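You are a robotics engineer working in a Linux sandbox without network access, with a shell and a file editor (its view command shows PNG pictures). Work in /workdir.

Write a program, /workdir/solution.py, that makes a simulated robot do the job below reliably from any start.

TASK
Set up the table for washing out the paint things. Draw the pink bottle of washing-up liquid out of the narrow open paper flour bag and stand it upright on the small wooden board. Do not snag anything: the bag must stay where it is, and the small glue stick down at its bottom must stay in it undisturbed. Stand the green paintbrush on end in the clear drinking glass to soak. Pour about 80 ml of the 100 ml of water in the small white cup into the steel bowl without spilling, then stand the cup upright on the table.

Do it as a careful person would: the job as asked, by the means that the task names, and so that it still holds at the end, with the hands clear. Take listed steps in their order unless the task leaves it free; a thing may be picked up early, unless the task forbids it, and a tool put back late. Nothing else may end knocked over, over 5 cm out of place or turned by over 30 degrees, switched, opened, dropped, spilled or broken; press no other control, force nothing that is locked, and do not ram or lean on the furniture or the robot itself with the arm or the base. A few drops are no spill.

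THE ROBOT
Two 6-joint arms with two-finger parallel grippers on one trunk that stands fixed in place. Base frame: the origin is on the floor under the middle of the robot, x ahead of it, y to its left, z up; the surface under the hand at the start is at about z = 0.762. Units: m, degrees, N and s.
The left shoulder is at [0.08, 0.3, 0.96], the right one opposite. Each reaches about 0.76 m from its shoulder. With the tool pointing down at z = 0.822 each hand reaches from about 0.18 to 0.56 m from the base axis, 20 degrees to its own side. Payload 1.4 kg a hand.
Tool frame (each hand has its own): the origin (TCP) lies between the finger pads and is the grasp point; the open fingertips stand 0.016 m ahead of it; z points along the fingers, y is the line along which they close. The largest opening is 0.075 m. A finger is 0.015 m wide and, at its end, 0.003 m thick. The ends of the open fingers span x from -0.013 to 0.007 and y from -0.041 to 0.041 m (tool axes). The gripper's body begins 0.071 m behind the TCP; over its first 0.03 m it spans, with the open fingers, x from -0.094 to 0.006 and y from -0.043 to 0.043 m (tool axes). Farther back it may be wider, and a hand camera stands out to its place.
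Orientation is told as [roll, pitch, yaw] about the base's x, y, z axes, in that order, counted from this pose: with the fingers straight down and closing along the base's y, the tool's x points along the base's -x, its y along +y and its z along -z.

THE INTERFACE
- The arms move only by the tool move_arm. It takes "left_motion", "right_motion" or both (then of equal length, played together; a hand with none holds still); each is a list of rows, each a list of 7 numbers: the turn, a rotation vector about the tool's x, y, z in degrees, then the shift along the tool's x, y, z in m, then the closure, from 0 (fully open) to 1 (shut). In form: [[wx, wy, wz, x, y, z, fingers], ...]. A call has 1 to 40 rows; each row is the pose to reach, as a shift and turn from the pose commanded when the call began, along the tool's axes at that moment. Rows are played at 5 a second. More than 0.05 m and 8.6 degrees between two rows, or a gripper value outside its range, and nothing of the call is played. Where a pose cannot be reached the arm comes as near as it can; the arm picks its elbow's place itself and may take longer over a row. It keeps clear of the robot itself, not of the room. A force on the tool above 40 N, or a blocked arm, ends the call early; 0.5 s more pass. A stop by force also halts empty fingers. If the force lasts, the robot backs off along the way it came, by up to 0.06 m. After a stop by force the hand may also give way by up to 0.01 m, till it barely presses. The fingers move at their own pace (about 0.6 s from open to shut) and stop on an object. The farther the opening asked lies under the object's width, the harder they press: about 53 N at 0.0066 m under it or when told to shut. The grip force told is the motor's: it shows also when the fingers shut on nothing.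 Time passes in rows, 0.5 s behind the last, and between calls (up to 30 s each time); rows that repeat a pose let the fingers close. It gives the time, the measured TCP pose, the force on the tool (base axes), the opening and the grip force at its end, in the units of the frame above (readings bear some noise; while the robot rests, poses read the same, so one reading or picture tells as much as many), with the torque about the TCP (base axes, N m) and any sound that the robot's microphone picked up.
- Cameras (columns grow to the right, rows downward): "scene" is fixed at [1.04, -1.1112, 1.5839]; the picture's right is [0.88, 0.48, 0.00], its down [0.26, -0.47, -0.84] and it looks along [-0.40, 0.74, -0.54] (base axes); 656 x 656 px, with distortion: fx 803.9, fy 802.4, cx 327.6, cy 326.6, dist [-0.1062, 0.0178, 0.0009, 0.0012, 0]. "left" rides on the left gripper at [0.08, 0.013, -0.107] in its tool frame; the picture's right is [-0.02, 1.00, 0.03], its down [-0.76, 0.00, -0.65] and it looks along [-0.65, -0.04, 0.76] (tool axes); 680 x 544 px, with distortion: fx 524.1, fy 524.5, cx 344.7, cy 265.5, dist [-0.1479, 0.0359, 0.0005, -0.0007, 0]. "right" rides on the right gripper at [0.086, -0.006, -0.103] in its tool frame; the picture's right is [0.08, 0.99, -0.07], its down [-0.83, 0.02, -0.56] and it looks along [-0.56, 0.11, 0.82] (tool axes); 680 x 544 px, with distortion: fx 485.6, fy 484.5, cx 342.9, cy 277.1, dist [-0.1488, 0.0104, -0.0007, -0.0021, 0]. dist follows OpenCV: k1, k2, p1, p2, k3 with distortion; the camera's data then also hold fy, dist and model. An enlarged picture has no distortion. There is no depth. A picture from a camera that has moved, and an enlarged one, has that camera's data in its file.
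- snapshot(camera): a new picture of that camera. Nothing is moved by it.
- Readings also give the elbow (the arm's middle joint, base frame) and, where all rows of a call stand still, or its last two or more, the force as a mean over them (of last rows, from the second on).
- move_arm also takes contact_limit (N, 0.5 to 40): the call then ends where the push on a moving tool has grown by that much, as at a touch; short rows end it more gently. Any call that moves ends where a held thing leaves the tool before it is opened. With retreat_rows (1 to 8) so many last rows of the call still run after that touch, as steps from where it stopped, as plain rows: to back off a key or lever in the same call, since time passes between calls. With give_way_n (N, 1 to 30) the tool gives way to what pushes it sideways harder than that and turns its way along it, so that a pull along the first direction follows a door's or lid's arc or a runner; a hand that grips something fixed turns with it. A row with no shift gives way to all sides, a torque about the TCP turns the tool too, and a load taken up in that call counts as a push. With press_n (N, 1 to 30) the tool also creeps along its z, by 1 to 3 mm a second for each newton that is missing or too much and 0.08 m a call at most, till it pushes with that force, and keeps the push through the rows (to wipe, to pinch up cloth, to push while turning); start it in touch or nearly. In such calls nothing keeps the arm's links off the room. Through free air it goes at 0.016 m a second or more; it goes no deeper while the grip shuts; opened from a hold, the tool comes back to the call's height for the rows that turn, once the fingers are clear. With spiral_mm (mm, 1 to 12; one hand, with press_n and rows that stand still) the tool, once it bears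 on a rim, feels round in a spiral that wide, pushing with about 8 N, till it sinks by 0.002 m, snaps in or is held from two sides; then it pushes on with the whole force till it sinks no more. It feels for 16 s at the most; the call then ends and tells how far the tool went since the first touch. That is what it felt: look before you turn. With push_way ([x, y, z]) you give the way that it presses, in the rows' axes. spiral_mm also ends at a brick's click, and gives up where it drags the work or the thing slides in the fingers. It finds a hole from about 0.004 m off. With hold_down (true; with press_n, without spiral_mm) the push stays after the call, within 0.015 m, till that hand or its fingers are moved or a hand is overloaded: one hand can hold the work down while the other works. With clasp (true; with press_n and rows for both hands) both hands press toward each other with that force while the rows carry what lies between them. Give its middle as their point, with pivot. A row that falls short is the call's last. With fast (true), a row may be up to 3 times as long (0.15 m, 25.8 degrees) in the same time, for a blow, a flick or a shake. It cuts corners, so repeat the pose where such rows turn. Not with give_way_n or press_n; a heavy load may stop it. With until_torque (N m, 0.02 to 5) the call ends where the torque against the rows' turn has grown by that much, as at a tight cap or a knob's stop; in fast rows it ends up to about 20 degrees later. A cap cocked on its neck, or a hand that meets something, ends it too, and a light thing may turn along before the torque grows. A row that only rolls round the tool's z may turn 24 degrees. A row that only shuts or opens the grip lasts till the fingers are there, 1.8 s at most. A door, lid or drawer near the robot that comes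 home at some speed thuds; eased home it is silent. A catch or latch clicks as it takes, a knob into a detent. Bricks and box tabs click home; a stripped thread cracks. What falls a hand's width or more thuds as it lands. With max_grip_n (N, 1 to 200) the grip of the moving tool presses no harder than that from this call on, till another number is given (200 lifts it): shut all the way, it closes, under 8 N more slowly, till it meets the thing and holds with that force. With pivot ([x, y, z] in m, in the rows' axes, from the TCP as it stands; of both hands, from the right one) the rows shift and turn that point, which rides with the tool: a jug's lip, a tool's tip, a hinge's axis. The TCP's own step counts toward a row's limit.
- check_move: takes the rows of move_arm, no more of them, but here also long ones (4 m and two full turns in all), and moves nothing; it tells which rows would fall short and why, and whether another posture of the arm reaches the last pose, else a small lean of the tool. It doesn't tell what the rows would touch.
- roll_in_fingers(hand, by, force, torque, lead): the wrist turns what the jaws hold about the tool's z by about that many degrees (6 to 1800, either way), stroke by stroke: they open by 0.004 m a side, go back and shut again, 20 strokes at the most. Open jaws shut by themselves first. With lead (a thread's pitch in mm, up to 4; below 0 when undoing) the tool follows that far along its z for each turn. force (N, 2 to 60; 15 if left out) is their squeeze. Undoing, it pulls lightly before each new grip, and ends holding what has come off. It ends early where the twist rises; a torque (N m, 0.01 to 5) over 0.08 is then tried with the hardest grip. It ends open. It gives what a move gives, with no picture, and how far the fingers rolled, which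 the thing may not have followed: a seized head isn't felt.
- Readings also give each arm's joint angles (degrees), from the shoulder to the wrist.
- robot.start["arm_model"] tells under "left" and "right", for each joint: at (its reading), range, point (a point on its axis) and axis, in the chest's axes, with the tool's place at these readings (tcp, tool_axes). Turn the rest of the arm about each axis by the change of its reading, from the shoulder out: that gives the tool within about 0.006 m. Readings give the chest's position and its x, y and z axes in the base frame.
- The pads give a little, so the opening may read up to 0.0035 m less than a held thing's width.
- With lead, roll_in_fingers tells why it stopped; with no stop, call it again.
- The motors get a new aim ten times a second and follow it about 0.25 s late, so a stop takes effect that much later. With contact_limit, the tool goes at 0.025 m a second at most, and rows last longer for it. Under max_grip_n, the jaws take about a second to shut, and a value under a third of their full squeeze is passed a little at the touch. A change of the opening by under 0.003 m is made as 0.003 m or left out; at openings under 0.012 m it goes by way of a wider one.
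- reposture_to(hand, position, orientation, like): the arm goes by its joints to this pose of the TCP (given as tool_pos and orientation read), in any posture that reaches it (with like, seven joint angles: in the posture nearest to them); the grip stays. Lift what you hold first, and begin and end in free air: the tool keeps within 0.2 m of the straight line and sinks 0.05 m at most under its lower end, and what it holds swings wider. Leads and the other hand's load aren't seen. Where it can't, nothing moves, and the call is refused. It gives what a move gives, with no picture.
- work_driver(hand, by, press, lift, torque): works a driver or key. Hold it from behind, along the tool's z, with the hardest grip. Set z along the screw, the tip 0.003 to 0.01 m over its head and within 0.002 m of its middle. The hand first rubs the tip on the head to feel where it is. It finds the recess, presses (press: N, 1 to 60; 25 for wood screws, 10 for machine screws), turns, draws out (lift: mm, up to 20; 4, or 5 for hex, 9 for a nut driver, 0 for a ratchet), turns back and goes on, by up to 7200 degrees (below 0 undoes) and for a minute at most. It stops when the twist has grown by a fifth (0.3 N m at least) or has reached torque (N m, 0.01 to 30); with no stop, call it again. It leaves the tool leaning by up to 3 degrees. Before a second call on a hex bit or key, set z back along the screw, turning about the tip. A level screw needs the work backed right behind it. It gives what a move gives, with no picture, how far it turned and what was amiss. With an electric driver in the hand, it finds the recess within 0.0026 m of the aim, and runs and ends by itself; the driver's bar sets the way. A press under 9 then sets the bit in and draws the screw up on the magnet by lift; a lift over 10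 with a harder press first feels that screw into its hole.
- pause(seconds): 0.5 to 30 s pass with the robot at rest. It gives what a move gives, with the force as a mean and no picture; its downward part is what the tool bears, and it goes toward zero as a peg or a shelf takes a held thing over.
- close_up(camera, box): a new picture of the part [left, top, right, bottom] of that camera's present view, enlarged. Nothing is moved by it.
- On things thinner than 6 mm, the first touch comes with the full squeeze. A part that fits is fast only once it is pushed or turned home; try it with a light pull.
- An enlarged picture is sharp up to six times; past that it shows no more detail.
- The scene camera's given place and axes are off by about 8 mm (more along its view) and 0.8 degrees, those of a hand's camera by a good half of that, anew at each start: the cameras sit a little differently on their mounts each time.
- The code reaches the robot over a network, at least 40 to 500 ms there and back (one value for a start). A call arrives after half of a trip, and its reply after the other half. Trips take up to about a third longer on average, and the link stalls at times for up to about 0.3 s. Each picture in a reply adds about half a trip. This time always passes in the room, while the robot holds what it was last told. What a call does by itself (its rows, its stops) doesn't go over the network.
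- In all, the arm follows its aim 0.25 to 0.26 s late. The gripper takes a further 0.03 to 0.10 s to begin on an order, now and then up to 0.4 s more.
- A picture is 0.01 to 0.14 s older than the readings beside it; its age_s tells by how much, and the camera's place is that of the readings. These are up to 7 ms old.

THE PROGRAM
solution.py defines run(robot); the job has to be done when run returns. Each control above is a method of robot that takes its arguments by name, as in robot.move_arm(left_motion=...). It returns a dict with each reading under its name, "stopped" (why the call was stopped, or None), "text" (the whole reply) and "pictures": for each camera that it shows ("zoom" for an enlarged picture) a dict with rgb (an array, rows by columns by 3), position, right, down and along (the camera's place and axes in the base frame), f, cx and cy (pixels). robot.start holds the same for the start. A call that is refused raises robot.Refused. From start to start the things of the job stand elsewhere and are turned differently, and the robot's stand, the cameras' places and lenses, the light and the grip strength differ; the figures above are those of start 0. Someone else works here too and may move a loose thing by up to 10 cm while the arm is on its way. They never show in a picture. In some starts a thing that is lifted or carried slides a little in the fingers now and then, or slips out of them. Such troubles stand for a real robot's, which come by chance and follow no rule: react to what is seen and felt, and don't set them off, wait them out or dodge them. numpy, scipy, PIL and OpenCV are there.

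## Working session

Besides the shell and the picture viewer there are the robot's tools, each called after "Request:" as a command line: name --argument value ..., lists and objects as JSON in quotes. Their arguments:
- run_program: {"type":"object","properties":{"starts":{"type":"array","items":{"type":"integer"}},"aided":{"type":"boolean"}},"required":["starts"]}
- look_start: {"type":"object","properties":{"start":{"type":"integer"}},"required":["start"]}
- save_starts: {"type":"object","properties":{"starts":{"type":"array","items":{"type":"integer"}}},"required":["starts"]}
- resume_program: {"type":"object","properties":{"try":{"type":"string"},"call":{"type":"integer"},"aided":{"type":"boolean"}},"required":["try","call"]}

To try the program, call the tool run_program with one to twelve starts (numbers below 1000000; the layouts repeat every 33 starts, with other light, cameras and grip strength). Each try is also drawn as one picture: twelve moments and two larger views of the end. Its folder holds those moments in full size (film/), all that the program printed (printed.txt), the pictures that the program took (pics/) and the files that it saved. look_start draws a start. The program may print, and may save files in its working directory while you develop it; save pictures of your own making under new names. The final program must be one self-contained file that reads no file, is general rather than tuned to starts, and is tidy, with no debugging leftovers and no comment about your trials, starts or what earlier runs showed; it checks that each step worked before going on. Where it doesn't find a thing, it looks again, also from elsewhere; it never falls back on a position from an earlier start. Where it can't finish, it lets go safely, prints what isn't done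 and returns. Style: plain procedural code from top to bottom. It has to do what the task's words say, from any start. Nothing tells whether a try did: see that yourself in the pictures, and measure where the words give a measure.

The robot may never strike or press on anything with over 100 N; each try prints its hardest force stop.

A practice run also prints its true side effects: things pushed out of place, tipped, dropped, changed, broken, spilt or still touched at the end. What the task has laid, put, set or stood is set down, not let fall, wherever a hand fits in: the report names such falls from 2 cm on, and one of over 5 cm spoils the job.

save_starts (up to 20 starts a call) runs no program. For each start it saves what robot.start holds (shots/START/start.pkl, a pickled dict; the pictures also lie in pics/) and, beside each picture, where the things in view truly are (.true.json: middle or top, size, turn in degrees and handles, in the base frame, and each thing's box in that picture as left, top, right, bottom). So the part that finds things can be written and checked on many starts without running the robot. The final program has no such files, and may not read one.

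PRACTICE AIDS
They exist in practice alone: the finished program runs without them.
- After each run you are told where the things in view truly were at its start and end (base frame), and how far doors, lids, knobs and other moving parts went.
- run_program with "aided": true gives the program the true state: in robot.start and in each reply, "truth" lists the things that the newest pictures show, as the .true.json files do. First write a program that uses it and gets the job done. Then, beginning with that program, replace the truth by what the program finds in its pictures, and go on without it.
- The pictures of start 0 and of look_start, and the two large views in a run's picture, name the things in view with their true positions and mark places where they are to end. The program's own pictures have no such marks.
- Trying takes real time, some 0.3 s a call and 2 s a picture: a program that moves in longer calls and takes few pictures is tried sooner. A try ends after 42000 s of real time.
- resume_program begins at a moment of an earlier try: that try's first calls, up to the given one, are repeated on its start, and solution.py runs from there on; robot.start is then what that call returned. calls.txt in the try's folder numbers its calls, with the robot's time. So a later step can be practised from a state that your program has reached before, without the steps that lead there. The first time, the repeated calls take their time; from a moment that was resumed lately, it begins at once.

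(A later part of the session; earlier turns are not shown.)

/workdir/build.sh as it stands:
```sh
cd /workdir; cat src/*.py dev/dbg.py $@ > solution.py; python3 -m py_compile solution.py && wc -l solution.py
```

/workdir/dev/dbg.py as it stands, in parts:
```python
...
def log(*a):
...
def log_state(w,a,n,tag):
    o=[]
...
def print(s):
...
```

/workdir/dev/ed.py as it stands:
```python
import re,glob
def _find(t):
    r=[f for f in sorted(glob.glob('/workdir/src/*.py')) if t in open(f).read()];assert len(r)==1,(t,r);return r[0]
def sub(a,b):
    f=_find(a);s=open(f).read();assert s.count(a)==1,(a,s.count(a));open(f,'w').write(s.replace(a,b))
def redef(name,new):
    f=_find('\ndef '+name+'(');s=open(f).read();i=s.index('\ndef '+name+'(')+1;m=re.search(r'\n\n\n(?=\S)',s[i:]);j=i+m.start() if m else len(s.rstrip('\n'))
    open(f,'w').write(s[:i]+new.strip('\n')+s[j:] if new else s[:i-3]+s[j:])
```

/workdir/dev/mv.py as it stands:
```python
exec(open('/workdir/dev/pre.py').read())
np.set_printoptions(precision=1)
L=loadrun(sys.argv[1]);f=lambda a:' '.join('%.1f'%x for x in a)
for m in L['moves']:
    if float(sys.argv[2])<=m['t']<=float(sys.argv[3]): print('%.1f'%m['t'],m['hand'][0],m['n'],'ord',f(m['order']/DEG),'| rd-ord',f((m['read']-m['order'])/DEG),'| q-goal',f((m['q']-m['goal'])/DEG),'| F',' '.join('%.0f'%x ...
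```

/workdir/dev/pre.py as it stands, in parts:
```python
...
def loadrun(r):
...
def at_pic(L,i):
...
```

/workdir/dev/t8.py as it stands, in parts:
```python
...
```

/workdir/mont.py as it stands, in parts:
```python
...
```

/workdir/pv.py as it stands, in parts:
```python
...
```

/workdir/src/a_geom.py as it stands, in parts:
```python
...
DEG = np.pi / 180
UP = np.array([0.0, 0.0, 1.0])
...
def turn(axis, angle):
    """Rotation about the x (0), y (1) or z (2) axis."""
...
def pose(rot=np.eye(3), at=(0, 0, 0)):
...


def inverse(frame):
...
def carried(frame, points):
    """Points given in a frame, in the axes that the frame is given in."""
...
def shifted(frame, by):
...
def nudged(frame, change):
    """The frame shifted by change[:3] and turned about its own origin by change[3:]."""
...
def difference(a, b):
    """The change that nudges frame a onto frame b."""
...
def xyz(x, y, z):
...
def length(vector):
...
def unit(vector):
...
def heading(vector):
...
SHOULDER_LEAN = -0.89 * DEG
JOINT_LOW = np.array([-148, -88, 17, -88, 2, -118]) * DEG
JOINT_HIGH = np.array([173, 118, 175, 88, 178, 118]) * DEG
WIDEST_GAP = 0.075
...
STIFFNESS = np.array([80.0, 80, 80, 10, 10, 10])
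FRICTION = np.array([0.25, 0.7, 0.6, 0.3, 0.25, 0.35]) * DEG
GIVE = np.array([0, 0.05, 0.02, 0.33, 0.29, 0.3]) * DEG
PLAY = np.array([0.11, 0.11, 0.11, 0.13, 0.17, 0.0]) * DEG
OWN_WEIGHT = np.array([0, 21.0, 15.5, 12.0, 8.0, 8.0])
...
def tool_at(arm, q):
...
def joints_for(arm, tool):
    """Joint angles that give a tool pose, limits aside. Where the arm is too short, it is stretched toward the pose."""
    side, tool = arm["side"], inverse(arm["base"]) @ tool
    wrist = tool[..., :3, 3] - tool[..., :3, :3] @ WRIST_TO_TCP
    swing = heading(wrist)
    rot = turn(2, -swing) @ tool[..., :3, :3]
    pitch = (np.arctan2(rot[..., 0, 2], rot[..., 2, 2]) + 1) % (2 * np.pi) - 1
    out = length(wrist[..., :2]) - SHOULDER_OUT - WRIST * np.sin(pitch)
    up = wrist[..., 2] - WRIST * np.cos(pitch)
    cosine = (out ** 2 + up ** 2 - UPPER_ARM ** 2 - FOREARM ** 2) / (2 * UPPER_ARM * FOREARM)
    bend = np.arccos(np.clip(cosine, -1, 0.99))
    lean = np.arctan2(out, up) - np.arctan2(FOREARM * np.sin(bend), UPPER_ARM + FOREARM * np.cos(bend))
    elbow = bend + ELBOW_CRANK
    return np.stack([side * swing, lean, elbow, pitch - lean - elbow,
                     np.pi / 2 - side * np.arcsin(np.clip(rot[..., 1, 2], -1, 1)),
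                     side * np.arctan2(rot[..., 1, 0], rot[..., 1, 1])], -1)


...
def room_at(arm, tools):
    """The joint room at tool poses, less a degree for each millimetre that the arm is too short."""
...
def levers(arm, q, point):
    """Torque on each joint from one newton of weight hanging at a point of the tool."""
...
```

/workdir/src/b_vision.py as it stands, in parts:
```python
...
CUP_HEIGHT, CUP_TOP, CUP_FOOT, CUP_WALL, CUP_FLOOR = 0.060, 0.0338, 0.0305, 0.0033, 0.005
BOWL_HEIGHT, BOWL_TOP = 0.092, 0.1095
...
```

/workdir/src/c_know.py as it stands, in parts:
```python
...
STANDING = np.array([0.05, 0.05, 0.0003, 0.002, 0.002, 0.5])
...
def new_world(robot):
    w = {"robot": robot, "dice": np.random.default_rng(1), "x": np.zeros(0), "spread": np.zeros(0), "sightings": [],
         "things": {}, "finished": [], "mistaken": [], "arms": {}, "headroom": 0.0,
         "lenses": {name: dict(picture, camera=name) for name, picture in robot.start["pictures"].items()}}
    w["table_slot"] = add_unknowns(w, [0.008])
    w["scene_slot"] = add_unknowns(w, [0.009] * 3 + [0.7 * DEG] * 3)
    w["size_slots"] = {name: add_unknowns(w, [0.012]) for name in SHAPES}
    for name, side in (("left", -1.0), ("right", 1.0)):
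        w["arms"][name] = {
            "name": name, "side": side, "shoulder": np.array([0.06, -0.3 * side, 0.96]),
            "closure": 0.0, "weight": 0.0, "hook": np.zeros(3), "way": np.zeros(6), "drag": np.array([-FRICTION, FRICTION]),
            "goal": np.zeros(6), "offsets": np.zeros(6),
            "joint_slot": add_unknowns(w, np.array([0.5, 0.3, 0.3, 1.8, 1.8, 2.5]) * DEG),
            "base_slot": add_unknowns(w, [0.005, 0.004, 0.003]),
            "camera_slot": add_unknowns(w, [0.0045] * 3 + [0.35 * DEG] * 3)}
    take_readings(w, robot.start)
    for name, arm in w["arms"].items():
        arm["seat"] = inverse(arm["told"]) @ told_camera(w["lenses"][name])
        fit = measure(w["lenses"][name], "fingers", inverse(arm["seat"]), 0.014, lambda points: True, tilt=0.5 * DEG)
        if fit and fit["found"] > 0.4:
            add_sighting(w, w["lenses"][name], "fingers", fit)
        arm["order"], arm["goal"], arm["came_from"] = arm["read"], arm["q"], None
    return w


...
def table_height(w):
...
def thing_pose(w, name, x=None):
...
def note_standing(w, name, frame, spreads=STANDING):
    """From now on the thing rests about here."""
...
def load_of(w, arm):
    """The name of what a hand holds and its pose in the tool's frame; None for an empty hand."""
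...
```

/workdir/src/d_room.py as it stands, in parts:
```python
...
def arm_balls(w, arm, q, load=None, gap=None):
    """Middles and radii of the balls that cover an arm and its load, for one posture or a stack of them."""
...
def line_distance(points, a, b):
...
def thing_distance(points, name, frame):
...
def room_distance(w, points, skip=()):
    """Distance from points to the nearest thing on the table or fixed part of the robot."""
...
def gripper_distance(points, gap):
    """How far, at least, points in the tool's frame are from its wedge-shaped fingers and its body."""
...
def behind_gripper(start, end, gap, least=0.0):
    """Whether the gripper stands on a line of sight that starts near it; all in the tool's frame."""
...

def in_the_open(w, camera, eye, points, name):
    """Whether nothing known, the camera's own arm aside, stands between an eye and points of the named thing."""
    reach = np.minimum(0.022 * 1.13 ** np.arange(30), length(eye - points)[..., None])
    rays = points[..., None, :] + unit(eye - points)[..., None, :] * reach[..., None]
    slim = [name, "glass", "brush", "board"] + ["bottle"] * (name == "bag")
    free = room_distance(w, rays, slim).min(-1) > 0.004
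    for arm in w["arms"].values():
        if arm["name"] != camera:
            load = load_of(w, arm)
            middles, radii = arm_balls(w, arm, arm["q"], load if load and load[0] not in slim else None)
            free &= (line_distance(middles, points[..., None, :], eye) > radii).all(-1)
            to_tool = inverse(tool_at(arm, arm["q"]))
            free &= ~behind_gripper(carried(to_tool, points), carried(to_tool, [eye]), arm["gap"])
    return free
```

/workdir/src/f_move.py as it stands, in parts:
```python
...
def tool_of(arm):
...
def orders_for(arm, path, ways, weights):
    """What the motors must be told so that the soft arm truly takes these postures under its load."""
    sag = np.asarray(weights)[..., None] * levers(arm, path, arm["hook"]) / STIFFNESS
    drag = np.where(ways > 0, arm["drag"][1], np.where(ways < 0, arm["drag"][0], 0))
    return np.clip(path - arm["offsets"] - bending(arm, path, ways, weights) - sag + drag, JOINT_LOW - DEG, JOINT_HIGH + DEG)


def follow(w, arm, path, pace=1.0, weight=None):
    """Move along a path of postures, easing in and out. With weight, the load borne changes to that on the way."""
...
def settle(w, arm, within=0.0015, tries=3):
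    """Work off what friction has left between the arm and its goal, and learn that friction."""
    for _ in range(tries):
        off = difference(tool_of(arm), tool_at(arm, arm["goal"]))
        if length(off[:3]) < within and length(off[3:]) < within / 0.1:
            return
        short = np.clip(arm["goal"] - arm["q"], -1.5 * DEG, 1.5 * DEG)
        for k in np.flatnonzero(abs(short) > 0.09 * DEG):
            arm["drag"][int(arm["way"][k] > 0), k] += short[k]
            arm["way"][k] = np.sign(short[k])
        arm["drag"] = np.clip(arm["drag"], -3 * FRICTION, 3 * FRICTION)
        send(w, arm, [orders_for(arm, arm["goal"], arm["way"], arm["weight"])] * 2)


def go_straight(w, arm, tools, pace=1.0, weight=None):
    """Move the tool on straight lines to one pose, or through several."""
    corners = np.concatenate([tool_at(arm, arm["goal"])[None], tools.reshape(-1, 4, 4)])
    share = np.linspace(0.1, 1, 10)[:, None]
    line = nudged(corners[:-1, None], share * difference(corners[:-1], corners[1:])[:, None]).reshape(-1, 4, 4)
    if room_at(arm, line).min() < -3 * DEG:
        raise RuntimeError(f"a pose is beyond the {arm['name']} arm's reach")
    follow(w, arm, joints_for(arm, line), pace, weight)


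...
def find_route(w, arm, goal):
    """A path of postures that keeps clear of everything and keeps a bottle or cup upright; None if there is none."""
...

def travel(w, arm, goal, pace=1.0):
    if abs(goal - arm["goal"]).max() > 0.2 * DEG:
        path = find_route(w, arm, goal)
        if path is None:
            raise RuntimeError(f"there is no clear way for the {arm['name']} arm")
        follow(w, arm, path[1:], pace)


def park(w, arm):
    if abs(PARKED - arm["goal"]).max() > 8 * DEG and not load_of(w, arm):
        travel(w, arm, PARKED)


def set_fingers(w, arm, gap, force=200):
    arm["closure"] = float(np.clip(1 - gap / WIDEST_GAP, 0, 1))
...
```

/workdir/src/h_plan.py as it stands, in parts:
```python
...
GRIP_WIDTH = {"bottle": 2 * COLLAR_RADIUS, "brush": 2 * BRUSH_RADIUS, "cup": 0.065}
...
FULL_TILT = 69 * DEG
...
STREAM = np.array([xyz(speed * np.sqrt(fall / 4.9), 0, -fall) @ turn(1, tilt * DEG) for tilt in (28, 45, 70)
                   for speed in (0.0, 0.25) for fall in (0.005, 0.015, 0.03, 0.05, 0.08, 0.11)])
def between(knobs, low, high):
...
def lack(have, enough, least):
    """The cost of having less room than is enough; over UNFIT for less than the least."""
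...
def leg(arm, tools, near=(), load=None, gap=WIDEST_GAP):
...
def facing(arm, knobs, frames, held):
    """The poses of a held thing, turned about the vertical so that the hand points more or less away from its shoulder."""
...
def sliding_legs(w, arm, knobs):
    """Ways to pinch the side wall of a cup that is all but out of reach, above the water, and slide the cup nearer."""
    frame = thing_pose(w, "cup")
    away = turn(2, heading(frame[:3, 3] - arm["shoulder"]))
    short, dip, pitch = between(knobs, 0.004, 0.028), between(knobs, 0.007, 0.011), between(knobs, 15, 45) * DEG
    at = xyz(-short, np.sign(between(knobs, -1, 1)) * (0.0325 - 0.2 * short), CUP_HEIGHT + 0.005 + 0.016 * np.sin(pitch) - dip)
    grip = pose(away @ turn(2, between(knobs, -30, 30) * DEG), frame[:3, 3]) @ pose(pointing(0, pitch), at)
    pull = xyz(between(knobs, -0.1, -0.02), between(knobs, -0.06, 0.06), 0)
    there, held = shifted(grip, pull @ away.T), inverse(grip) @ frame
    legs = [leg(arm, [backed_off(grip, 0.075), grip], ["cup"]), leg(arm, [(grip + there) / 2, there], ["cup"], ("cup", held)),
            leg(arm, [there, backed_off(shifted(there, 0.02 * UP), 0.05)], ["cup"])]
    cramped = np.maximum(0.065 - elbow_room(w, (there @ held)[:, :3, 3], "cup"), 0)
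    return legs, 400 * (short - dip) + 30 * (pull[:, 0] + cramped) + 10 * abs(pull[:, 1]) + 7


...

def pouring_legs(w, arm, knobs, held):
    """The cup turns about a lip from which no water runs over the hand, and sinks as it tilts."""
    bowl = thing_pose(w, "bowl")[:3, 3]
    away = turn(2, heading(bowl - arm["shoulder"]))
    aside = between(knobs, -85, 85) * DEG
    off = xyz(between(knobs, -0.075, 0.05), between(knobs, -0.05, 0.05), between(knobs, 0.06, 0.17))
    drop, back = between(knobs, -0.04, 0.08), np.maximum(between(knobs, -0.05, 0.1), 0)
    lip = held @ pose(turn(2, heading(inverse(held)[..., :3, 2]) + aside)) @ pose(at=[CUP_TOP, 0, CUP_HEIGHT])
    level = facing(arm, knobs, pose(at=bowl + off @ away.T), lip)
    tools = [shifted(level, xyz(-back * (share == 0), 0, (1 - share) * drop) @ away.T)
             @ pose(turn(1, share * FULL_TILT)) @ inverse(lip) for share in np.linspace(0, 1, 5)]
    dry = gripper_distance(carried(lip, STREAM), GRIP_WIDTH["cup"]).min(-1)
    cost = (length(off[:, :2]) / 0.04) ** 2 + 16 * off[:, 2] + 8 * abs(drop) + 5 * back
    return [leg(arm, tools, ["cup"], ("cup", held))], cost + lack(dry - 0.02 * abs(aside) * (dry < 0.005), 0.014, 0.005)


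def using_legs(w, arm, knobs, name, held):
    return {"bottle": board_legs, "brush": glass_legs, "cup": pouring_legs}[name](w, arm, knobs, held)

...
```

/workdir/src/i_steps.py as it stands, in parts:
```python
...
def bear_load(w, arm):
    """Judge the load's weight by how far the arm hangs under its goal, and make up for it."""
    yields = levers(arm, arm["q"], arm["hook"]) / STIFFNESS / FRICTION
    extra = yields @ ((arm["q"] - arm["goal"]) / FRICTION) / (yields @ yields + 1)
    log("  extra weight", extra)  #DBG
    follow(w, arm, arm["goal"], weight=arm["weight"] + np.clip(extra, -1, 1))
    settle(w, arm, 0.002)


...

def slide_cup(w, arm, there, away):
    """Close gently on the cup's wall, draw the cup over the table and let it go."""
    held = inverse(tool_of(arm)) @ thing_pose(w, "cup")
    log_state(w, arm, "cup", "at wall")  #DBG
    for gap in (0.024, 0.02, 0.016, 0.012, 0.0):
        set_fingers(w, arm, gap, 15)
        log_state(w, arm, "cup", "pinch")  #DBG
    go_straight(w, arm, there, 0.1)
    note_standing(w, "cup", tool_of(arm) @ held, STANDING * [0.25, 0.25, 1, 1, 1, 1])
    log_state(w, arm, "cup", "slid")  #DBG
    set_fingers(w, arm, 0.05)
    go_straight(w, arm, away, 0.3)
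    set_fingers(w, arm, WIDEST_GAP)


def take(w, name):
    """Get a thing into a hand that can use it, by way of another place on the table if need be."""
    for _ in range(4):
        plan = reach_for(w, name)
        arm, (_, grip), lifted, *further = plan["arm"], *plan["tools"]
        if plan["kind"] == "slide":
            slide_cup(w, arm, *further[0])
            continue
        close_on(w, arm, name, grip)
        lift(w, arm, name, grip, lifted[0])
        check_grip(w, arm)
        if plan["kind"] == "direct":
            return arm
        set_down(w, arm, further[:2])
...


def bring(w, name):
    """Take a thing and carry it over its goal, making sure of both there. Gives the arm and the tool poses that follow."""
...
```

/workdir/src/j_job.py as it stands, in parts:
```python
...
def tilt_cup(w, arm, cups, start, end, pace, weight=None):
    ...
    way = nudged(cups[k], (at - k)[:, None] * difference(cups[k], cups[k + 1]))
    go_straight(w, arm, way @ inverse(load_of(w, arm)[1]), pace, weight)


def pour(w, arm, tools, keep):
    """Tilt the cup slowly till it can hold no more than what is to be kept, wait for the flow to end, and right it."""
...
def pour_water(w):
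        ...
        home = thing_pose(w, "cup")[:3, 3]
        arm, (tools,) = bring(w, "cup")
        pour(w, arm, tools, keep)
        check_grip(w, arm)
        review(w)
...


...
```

```bash
cd /workdir && python3 - <<'E'
exec(open('/workdir/dev/pre.py').read())
R=[]
for r in ('8_12','8_18','8_23','8_29','8_5','8_17','10_5','10_17'):
    L=loadrun(r);w,_=at_pic(L,len(L['pics'])-1)
    for m in L['moves']:
        if r=='8_18' and m['t']>318: continue
        a=w['arms'][m['hand']];e=(m['read']-m['order']-m['weight']*levers(a,m['q'],m['hook'])/STIFFNESS)
        d=difference(tool_at(a,m['order']),tool_at(a,m['order']+e))
        R.append((m['order'][2]/DEG,e[2]/DEG,1000*d[2],m['weight'],int(r.split('_')[1])))
R=np.array(R)
for a,b in zip([16,22,24,26,28,30,33,36,40,50,70],[22,24,26,28,30,33,36,40,50,70,180]):
    k=(R[:,0]>=a)&(R[:,0]<b);print(a,b,k.sum(),'J3 err mean %.1f sd %.1f'%(R[k,1].mean(),R[k,1].std()),'z mean %.1f sd %.1f max %.1f'%(R[k,2].mean(),R[k,2].std(),abs(R[k,2]).max()))
E
python3 dev/mv.py 8_18 72 93; python3 dev/mv.py 8_29 520 572 | cut -c1-130
```

```text
16 22 23 J3 err mean -1.9 sd 2.3 z mean 8.4 sd 8.4 max 21.4
22 24 23 J3 err mean -0.7 sd 1.7 z mean 7.6 sd 13.3 max 28.4
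24 26 4 J3 err mean 0.2 sd 0.9 z mean -5.2 sd 3.8 max 9.7
26 28 7 J3 err mean 0.6 sd 1.1 z mean 0.3 sd 7.0 max 11.1
28 30 14 J3 err mean 0.1 sd 0.7 z mean -2.8 sd 11.1 max 31.7
30 33 22 J3 err mean -0.1 sd 1.0 z mean -2.6 sd 9.7 max 17.4
33 36 19 J3 err mean -0.3 sd 0.9 z mean -12.2 sd 12.6 max 37.6
36 40 5 J3 err mean 0.2 sd 1.0 z mean -14.3 sd 7.6 max 29.2
40 50 35 J3 err mean 0.4 sd 1.0 z mean -6.1 sd 12.9 max 32.0
50 70 135 J3 err mean 0.0 sd 0.6 z mean -1.2 sd 10.2 max 39.0
70 180 681 J3 err mean 0.1 sd 0.5 z mean -1.3 sd 7.0 max 27.2
72.9 l 2 ord 20.6 61.5 45.7 -33.4 89.9 -0.2 | rd-ord -0.0 3.3 3.7 6.3 0.2 0.2 | q-goal 0.1 -0.5 0.8 0.5 0.1 0.1 | F -1 0 -8 w4.5
74.1 l 2 ord 20.6 63.7 45.2 -34.1 89.9 -0.3 | rd-ord -0.0 1.2 4.0 6.7 0.2 0.2 | q-goal 0.1 -0.4 0.6 0.2 0.1 0.0 | F -6 2 -4 w4.5
75.8 l 5 ord 20.6 60.6 42.2 -29.5 89.9 -0.3 | rd-ord -0.0 3.4 3.7 6.2 0.2 0.0 | q-goal 0.1 0.1 0.3 -0.1 0.1 -0.2 | F 0 -0 -8 w4.5
77.3 l 2 ord 20.6 60.5 42.2 -29.4 89.9 -0.2 | rd-ord -0.0 3.5 3.7 6.1 0.2 -0.1 | q-goal 0.1 0.1 0.3 -0.1 0.1 -0.2 | F 2 0 -7 w4.5
79.6 l 8 ord 20.6 61.7 34.2 -20.9 89.9 -0.2 | rd-ord 0.0 2.1 2.8 6.6 0.1 -0.1 | q-goal 0.1 0.5 -0.6 0.3 0.0 -0.2 | F -5 3 -6 w4.5
82.3 l 8 ord 20.8 57.1 35.3 -24.4 90.2 -0.0 | rd-ord -0.0 3.8 2.6 8.0 -0.1 0.0 | q-goal 0.0 0.4 -0.8 1.4 -0.2 0.0 | F -5 2 -9 w4.5
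83.7 l 2 ord 20.8 56.7 37.0 -25.0 90.4 -0.0 | rd-ord -0.1 3.2 3.4 7.1 -0.3 0.0 | q-goal -0.1 -0.6 1.7 -0.1 -0.2 0.0 | F 11 -4 -4 w4.5
86.2 l 8 ord 21.1 55.2 34.6 -26.9 90.7 0.0 | rd-ord -0.2 3.7 2.7 9.1 -0.2 -0.1 | q-goal -0.1 -0.1 0.1 1.9 -0.1 -0.2 | F 13 -3 -5 w4.5
87.8 l 2 ord 21.2 55.2 34.5 -26.9 90.7 0.2 | rd-ord -0.3 3.7 2.8 9.0 -0.1 -0.3 | q-goal -0.1 -0.1 0.1 1.8 0.0 -0.2 | F -0 1 -7 w4.5
90.1 l 8 ord 21.5 57.5 29.9 -26.3 91.0 0.2 | rd-ord -0.3 2.0 2.6 7.7 -0.4 -0.1 | q-goal -0.1 0.4 -0.0 1.5 -0.3 0.0 | F 4 -2 -4 w4.5
91.6 l 2 ord 21.6 55.4 29.9 -27.2 91.3 0.2 | rd-ord -0.3 4.1 1.6 8.6 -0.4 0.2 | q-goal 0.0 0.4 -1.0 1.5 0.0 0.3 | F -0 -0 -7 w4.5
524.0 r 28 ord 2.9 69.0 30.6 18.9 109.2 8.1 | rd-ord -0.3 -0.3 2.1 1.4 -0.7 -0.4 | q-goal -0.3 -0.9 1.3 -0.6 -0.4 -0.1 | F -9 -1 -
525.3 r 2 ord 3.2 69.9 29.4 19.5 109.6 8.1 | rd-ord -0.3 0.3 0.6 2.2 -0.9 -0.3 | q-goal 0.0 0.6 -1.4 0.8 -0.2 0.0 | F -11 -1 -3 w1
532.8 r 16 ord -1.0 69.4 29.0 22.7 96.9 22.6 | rd-ord 0.4 0.7 1.6 1.7 0.6 -0.7 | q-goal 0.2 1.0 -0.5 0.2 0.4 -0.2 | F -3 0 -4 w1.9
534.1 r 2 ord -1.2 67.7 30.8 21.5 96.5 22.7 | rd-ord 0.3 2.3 -0.4 3.3 0.3 -0.6 | q-goal -0.1 0.9 -0.7 0.6 -0.3 0.0 | F 10 0 -2 w1.
535.5 r 2 ord -0.3 66.8 31.5 21.0 97.6 22.7 | rd-ord -0.3 2.8 -0.8 3.8 -0.4 -0.5 | q-goal -0.0 0.5 -0.4 0.6 0.1 0.1 | F 8 -1 -2 w1
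536.8 r 2 ord -0.3 66.3 31.9 21.0 96.8 21.9 | rd-ord -0.1 1.9 0.1 3.2 0.2 -0.1 | q-goal 0.2 -0.9 0.9 0.0 -0.1 -0.3 | F 8 -1 -3 w1.
547.2 r 30 ord -5.9 69.9 28.8 21.8 80.7 39.0 | rd-ord 0.4 0.9 1.4 2.2 1.2 -0.8 | q-goal 0.1 0.3 -0.1 -0.6 0.5 -0.1 | F 3 -0 -3 w1.
557.3 r 29 ord -10.6 74.6 28.9 19.0 65.0 55.3 | rd-ord 0.2 0.5 0.2 1.3 0.9 -0.8 | q-goal -0.1 0.0 1.3 -1.1 0.0 -0.0 | F 1 1 -1 w1.
558.6 r 2 ord -10.6 74.6 26.4 20.5 65.0 55.3 | rd-ord 0.3 0.5 1.0 1.7 0.9 -0.7 | q-goal 0.0 0.0 -0.4 0.8 0.0 0.1 | F 1 -1 -2 w1.4
565.1 r 13 ord -11.9 75.8 28.9 16.8 60.7 61.1 | rd-ord 0.2 0.5 0.0 1.0 0.8 -0.7 | q-goal -0.1 0.2 -0.1 -0.0 -0.0 0.0 | F 4 -1 -1 w
566.6 r 2 ord -11.9 73.7 29.0 16.8 60.7 61.1 | rd-ord 0.2 1.4 1.5 1.1 0.8 -0.7 | q-goal -0.1 -1.0 1.5 0.1 -0.0 0.0 | F -1 1 -4 w1.
567.9 r 2 ord -11.9 75.6 27.7 16.8 60.7 61.1 | rd-ord 0.2 -0.5 2.8 0.2 0.8 -0.7 | q-goal -0.1 -1.0 1.5 -0.8 -0.0 0.0 | F -0 1 -2 w
569.3 r 2 ord -11.9 76.6 26.9 17.2 60.7 61.1 | rd-ord 0.2 -0.9 2.1 0.9 0.8 -0.7 | q-goal -0.1 -0.4 -0.0 0.3 -0.0 0.0 | F -4 1 0 w1
```

```bash
cd /workdir && ./lg 10_5 358 388 all | grep ' \. '; ./lg 8_18 425 451 all | grep ' \. .*cup';  python3 pv.py 5 330 10_5:76,f76,80,f80,81,f81,83,f83,84,f84
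```

```text
358 . 76 right cup 0.82 misfit 1 
358 . 78 scene bowl 0.82 misfit 5 
358 . 78 scene board 0.83 misfit 0 
358 . 78 scene bottle 0.58 misfit 0 
358 . 78 scene glass 0.74 misfit 4 
358 . 78 scene brush 0.76 misfit 0 
358 . 79 scene bag 0.75 misfit 1 
371 . 80 right bowl poor 0.23
371 . 81 scene bowl 0.86 misfit 9 
379 . 83 right bowl poor 0.45
379 . 84 scene bowl 0.78 misfit 0 
388 . 86 scene bowl 0.79 misfit 1 
388 . 87 right cup 0.79 misfit 1 
388 . 88 scene cup 0.80 misfit 13 
425 . 144 left cup poor 0.44
425 . 145 scene cup 0.59 misfit 6 
425 . 147 scene cup 0.60 misfit 3 
451 . 152 left cup 0.84 misfit 1 
451 . 153 scene cup 0.72 misfit 6 
```

View /workdir/v/m.jpg

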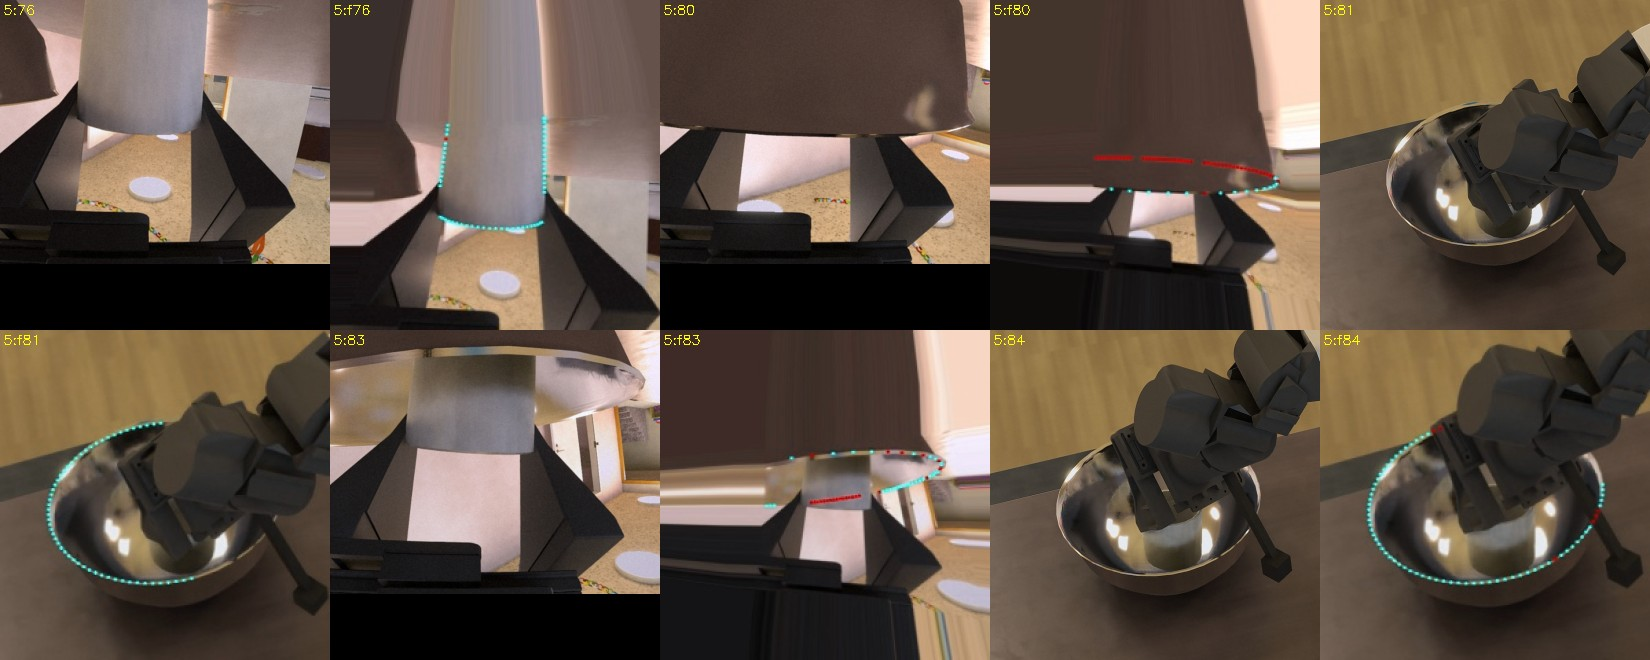

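```bash
cd /workdir && cat > dev/fr.py <<'E'
exec(open('/workdir/dev/pre.py').read())
R=[]
for r in sys.argv[1:]:
    L=loadrun(r);w,_=at_pic(L,len(L['pics'])-1);prev={}
    for m in L['moves']:
        if r=='8_18' and m['t']>318 or r=='8_12' and m['t']>377: continue
        a=w['arms'][m['hand']];lv=m['weight']*levers(a,m['q'],m['hook']);e=(m['read']-m['order']-lv/STIFFNESS)
        p=prev.get(m['hand']);prev[m['hand']]=m
        if p and m['order'][2]>26*DEG: R.append((r+m['hand'][0],m['n'],e/DEG,m['way'],(m['read']-p['read'])/DEG,OWN_WEIGHT*levers(a,m['q'],[-0.033,0,-0.095])+lv,m['weight']))
id_,n,e,way,mv,tq,wt=[np.array(x) for x in zip(*R)]
for j in range(6):
  for tag,k in (('far',(abs(mv[:,j])>8)&(wt<1)),('mid',(abs(mv[:,j])>1.5)&(abs(mv[:,j])<8)&(wt<1)&(n>2)),('set',(abs(mv[:,j])>.25)&(n==2)&(wt<1))):
    A=np.c_[-way[k,j],-way[k,j]*abs(tq[k,j]),np.ones(k.sum()),tq[k,j]];c=np.linalg.lstsq(A,e[k,j],rcond=None)[0]
    per=[np.median((-way[:,j]*e[:,j])[k&(id_==i)]) for i in np.unique(id_) if (k&(id_==i)).sum()>8]
    print(j+1,tag,k.sum(),c,'res %.2f'%(e[k,j]-A@c).std(),'old %.2f'%np.sqrt(((e[k,j]+way[k,j]*FRICTION[j]/DEG)**2).mean()),np.array(per))
E
python3 dev/fr.py 8_12 8_18 8_23 8_29 8_5 8_17 10_5 10_17
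```

```text
1 far 174 [   0.21 -102.17    0.02 -117.79] res 0.20 old 0.20 [0.16 0.17 0.19 0.19 0.21 0.1  0.25 0.21 0.26 0.17]
1 mid 78 [  0.15 166.81   0.04 108.27] res 0.19 old 0.22 [0.22 0.06 0.25 0.22]
1 set 49 [  0.19  37.03   0.03 -18.91] res 0.08 old 0.11 [0.18]
2 far 255 [-0.01  0.08 -0.07  0.02] res 0.21 old 0.36 [0.58 0.38 0.61 0.25 0.25 0.55 0.62 0.53 0.64 0.57 0.47]
2 mid 103 [-0.12  0.09 -0.04  0.02] res 0.24 old 0.43 [0.26 0.46 0.59 0.43 0.6 ]
2 set 60 [ 0.36  0.03 -0.11  0.02] res 0.25 old 0.31 [0.49 0.68 0.62]
3 far 254 [ 0.08  0.07  0.27 -0.05] res 0.32 old 0.38 [0.5  0.23 0.37 0.33 0.4  0.4  0.31 0.4  0.43 0.65 0.41 0.37]
3 mid 100 [ 0.1   0.07 -0.28  0.07] res 0.34 old 0.40 [0.42 0.51 0.42 0.46 0.24]
3 set 104 [ 0.17  0.02 -0.05 -0.01] res 0.43 old 0.56 [0.04 0.23 0.11 0.23 0.25 0.25]
4 far 222 [ 0.29  0.11 -0.01 -0.03] res 0.37 old 0.39 [0.25 0.42 0.29 0.36 0.32 0.52 0.33 0.51 0.32]
4 mid 132 [ 0.22  0.13  0.13 -0.04] res 0.29 old 0.32 [0.45 0.27 0.33 0.31 0.24 0.4 ]
4 set 123 [ 0.21  0.04  0.26 -0.12] res 0.39 old 0.42 [0.29 0.18 0.12 0.18 0.19 0.13]
5 far 146 [ 0.29  0.8   0.03 -0.29] res 0.20 old 0.25 [0.32 0.3  0.43 0.33 0.4  0.47 0.33 0.47]
5 mid 94 [ 0.19  0.82  0.05 -0.34] res 0.21 old 0.23 [0.21 0.35 0.15]
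5 set 54 [0.08 0.61 0.05 0.24] res 0.19 old 0.25 [0.27 0.22 0.19 0.09]
6 far 184 [ 0.27  1.24  0.01 -1.28] res 0.20 old 0.21 [0.33 0.15 0.28 0.3  0.34 0.25 0.26]
6 mid 59 [0.25 0.58 0.04 2.13] res 0.19 old 0.22 []
6 set 51 [  0.19  -1.77   0.02 -11.44] res 0.20 old 0.26 [0.09 0.17 0.11 0.13]
```

```bash
cd /workdir && python3 - <<'E'
exec(open('dev/ed.py').read())
sub('''JOINT_LOW = np.array([-148, -88, 17, -88, 2, -118]) * DEG
''','''# The elbow is kept a little bent, for the arm wavers when it is stretched out.
JOINT_LOW = np.array([-148, -88, 24.5, -88, 2, -118]) * DEG
''')
sub('np.clip(cosine, -1, 0.99))','np.clip(cosine, -1, 0.978))')
sub('''FRICTION = np.array([0.25, 0.7, 0.6, 0.3, 0.25, 0.35]) * DEG
''','''FRICTION = np.array([0.2, 0.03, 0.08, 0.25, 0.27, 0.27]) * DEG
FRICTION_PER_TORQUE = np.array([0, 0.075, 0.07, 0.11, 0.5, 0]) * DEG
''')
redef('bending','''
def torques(arm, q, weight):
    """Torque on each joint from the arm's own weight and a load."""
    return OWN_WEIGHT * levers(arm, q, [-0.033, 0, -0.095]) + np.asarray(weight)[..., None] * levers(arm, q, arm["hook"])


def friction(arm, q, weight):
    """By how much each motor trails its order."""
    return FRICTION + FRICTION_PER_TORQUE * abs(torques(arm, q, weight))


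def bending(arm, q, way, weight):
    """By how much the joints lie beyond their motors."""
    torque = torques(arm, q, weight)
    rattle = np.where(np.arange(6) == 0, -way, np.tanh(torque / 0.1))
    return GIVE * torque + PLAY * rattle
''')
sub('"drag": np.array([-FRICTION, FRICTION]),','"drag": np.zeros((2, 6)),')
sub('''    drag = np.where(ways > 0, arm["drag"][1], np.where(ways < 0, arm["drag"][0], 0))
    return np.clip(path - arm["offsets"] - bending(arm, path, ways, weights) - sag + drag, JOINT_LOW - DEG, JOINT_HIGH + DEG)''',
'''    drag = ways * friction(arm, path, weights) + np.where(ways > 0, arm["drag"][1], arm["drag"][0])
    return np.clip(path - arm["offsets"] - bending(arm, path, ways, weights) - sag + drag, JOINT_LOW, JOINT_HIGH)''')
sub('''        arm["drag"] = np.clip(arm["drag"], -3 * FRICTION, 3 * FRICTION)
''','''        most = 0.3 * DEG + 1.5 * friction(arm, arm["q"], arm["weight"])
        arm["drag"] = np.clip(arm["drag"], -most, most)
''')
sub('''    yields = levers(arm, arm["q"], arm["hook"]) / STIFFNESS / FRICTION
    extra = yields @ ((arm["q"] - arm["goal"]) / FRICTION) / (yields @ yields + 1)''','''    blur = friction(arm, arm["q"], arm["weight"])
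    yields = levers(arm, arm["q"], arm["hook"]) / STIFFNESS / blur
    extra = yields @ ((arm["q"] - arm["goal"]) / blur) / (yields @ yields + 1)''')
redef('travel','''
def travel(w, arm, goal, pace=1.0):
    """Go to a posture by a clear way; from a place too cramped for one, rise first."""
    if abs(goal - arm["goal"]).max() > 0.2 * DEG:
        arm["drag"] = 0.3 * arm["drag"]
        path = find_route(w, arm, goal)
        if path is None:
            log("  no route; rising")  #DBG
            go_straight(w, arm, shifted(tool_of(arm), 0.06 * UP), 0.3, strict=False)
            path = find_route(w, arm, goal)
        if path is None:
            raise RuntimeError(f"there is no clear way for the {arm['name']} arm")
        follow(w, arm, path[1:], pace)
''')
redef('go_straight','''
def go_straight(w, arm, tools, pace=1.0, weight=None, strict=True):
    """Move the tool on straight lines to one pose, or through several; if not strict, as near to them as the arm gets."""
    corners = np.concatenate([tool_at(arm, arm["goal"])[None], tools.reshape(-1, 4, 4)])
    share = np.linspace(0.1, 1, 10)[:, None]
    line = nudged(corners[:-1, None], share * difference(corners[:-1], corners[1:])[:, None]).reshape(-1, 4, 4)
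    if strict and room_at(arm, line).min() < -5 * DEG:
        raise RuntimeError(f"a pose is beyond the {arm['name']} arm's reach")
    follow(w, arm, joints_for(arm, line), pace, weight)
''')
sub('''inverse(load_of(w, arm)[1]), pace, weight)''','''inverse(load_of(w, arm)[1]), pace, weight, strict=False)''')
redef('slide_cup','''
def slide_cup(w, arm, grip, there, away):
    """Close gently on the cup's wall, draw the cup over the table and let it go."""
    for lower in (0.0, 0.003, 0.006):
        if lower:
            set_fingers(w, arm, 0.06)
            go_straight(w, arm, shifted(grip, -lower * UP), 0.2)
            settle(w, arm)
        held = inverse(tool_of(arm)) @ thing_pose(w, "cup")
        log_state(w, arm, "cup", "at wall")  #DBG
        for gap in (0.024, 0.018, 0.012, 0.0):
            set_fingers(w, arm, gap, 15)
        if arm["gap"] > 0.001:
            break
    else:
        raise RuntimeError("the fingers missed the cup's wall")
    go_straight(w, arm, shifted(there, -lower * UP), 0.12)
    note_standing(w, "cup", tool_of(arm) @ held, STANDING * [0.25, 0.25, 1, 1, 1, 1])
    log_state(w, arm, "cup", "slid")  #DBG
    set_fingers(w, arm, 0.05)
    go_straight(w, arm, away, 0.3)
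    set_fingers(w, arm, WIDEST_GAP)
''')
sub('slide_cup(w, arm, *further[0])','slide_cup(w, arm, grip, *further[0])')
sub('between(knobs, 0.004, 0.028), between(knobs, 0.007, 0.011)','between(knobs, 0.004, 0.032), between(knobs, 0.006, 0.011)')
# a checking pose over the bowl
redef('pouring_legs','''
def pouring_legs(w, arm, knobs, held):
    """The cup comes in where the hand's camera sees it over the bowl's rim. It turns about a lip from which no water runs over the hand."""
    bowl = thing_pose(w, "bowl")[:3, 3]
    away = turn(2, heading(bowl - arm["shoulder"]))
    aside = between(knobs, -85, 85) * DEG
    off = xyz(between(knobs, -0.075, 0.05), between(knobs, -0.05, 0.05), between(knobs, 0.06, 0.17))
    drop, back = between(knobs, -0.04, 0.08), np.maximum(between(knobs, -0.05, 0.1), 0)
    lip = held @ pose(turn(2, heading(inverse(held)[..., :3, 2]) + aside)) @ pose(at=[CUP_TOP, 0, CUP_HEIGHT])
    level = facing(arm, knobs, pose(at=bowl + off @ away.T), lip)
    tools = [shifted(level, xyz(-back * (share == 0), 0, (1 - share) * drop) @ away.T)
             @ pose(turn(1, share * FULL_TILT)) @ inverse(lip) for share in np.linspace(0, 1, 5)]
    rise = np.maximum(bowl[2] + BOWL_HEIGHT + 0.02 - (tools[0] @ arm["seat"])[:, 2, 3], 0.01)
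    dry = gripper_distance(carried(lip, STREAM), GRIP_WIDTH["cup"]).min(-1)
    cost = (length(off[:, :2]) / 0.04) ** 2 + 16 * off[:, 2] + 8 * abs(drop) + 5 * back
    legs = [leg(arm, part, ["cup"], ("cup", held)) for part in ([shifted(tools[0], xyz(0, 0, rise))], tools)]
    return legs, cost + lack(dry - 0.02 * abs(aside) * (dry < 0.005), 0.014, 0.005)
''')
sub('''        arm, (tools,) = bring(w, "cup")
        pour(w, arm, tools, keep)
''','''        arm, ((above,), tools) = bring(w, "cup")
        go_straight(w, arm, tools[0], 0.3)
        pour(w, arm, tools, keep)
        go_straight(w, arm, shifted(tool_at(arm, arm["goal"]), (above - tools[0])[:3, 3]), 0.4, strict=False)
''')
redef('in_the_open','''
def in_the_open(w, camera, eye, points, name):
    """Whether nothing known, the camera's own arm aside, stands between an eye and points of the named thing."""
    reach = np.minimum(0.022 * 1.13 ** np.arange(30), length(eye - points)[..., None])
    rays = points[..., None, :] + unit(eye - points)[..., None, :] * reach[..., None]
    slim = [name, "glass", "brush", "board"] + ["bottle"] * (name == "bag")
    free = room_distance(w, rays, slim).min(-1) > 0.004
    for arm in w["arms"].values():
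        load = load_of(w, arm)
        if load and load[0] not in slim:
            free &= thing_distance(np.linspace(points, eye, 40), load[0], thing_pose(w, load[0])).min(0) > 0.003
        if arm["name"] != camera:
            middles, radii = arm_balls(w, arm, arm["q"])
            free &= (line_distance(middles, points[..., None, :], eye) > radii).all(-1)
            to_tool = inverse(tool_at(arm, arm["q"]))
            free &= ~behind_gripper(carried(to_tool, points), carried(to_tool, [eye]), arm["gap"])
    return free & (name != "bowl" or eye[2] > table_height(w) + BOWL_HEIGHT + 0.04)
''')
E
sed -i 's/c=p\[.tools.\]\[2\]@held/c=p["tools"][3]@held/' dev/t8.py
bash build.sh; (python3 dev/t8.py 0 5 9 12 13 > v/a.txt & python3 dev/t8.py 17 18 29 31 27 > v/b.txt; wait; cat v/a.txt v/b.txt)
```

```text
1985 solution.py
 0 | l 2.0  | r 6.8  | r 7.3  p32 z40 psi-68 off54 h141-109 18s
 5 | l 2.0  | r 4.8  | r 13.4 slide p20 at[35.09  7.6  59.98] 25s
 9 | l 2.0  | r 2.3  | r 9.5  p22 z56 psi-61 off13 h144-93 16s
12 | r 2.0  | r 6.3 relay | r 2.4  p39 z38 psi-1 off9 h99-60 22s
13 | l 2.1  | l 4.3  | r 5.7  p26 z56 psi-53 off8 h100-88 8s
17 | l 2.0  | r 3.2  | r 15.5 slide p24 at[-31.12  21.96  62.29] 37s
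18 | l 6.1  | l 2.5  | r 2.6  p35 z39 psi-18 off8 h101-60 7s
29 | l 2.1  | r 5.9 relay | r 11.8  p32 z37 psi75 off91 h162-119 27s
31 | l 2.0  | l 3.9  | r 5.7  p24 z56 psi51 off13 h98-84 15s
27 | l 2.2  | r 3.4  | r 3.7  p29 z44 psi-39 off6 h106-65 7s
```

```bash
cd /workdir && bash build.sh && tail -3 solution.py && grep -n "confirm(" src/*.py
```

```text
1985 solution.py
    except Exception:
        import traceback;log(traceback.format_exc());_print('CRASH')
    log_save(_W[0])
```

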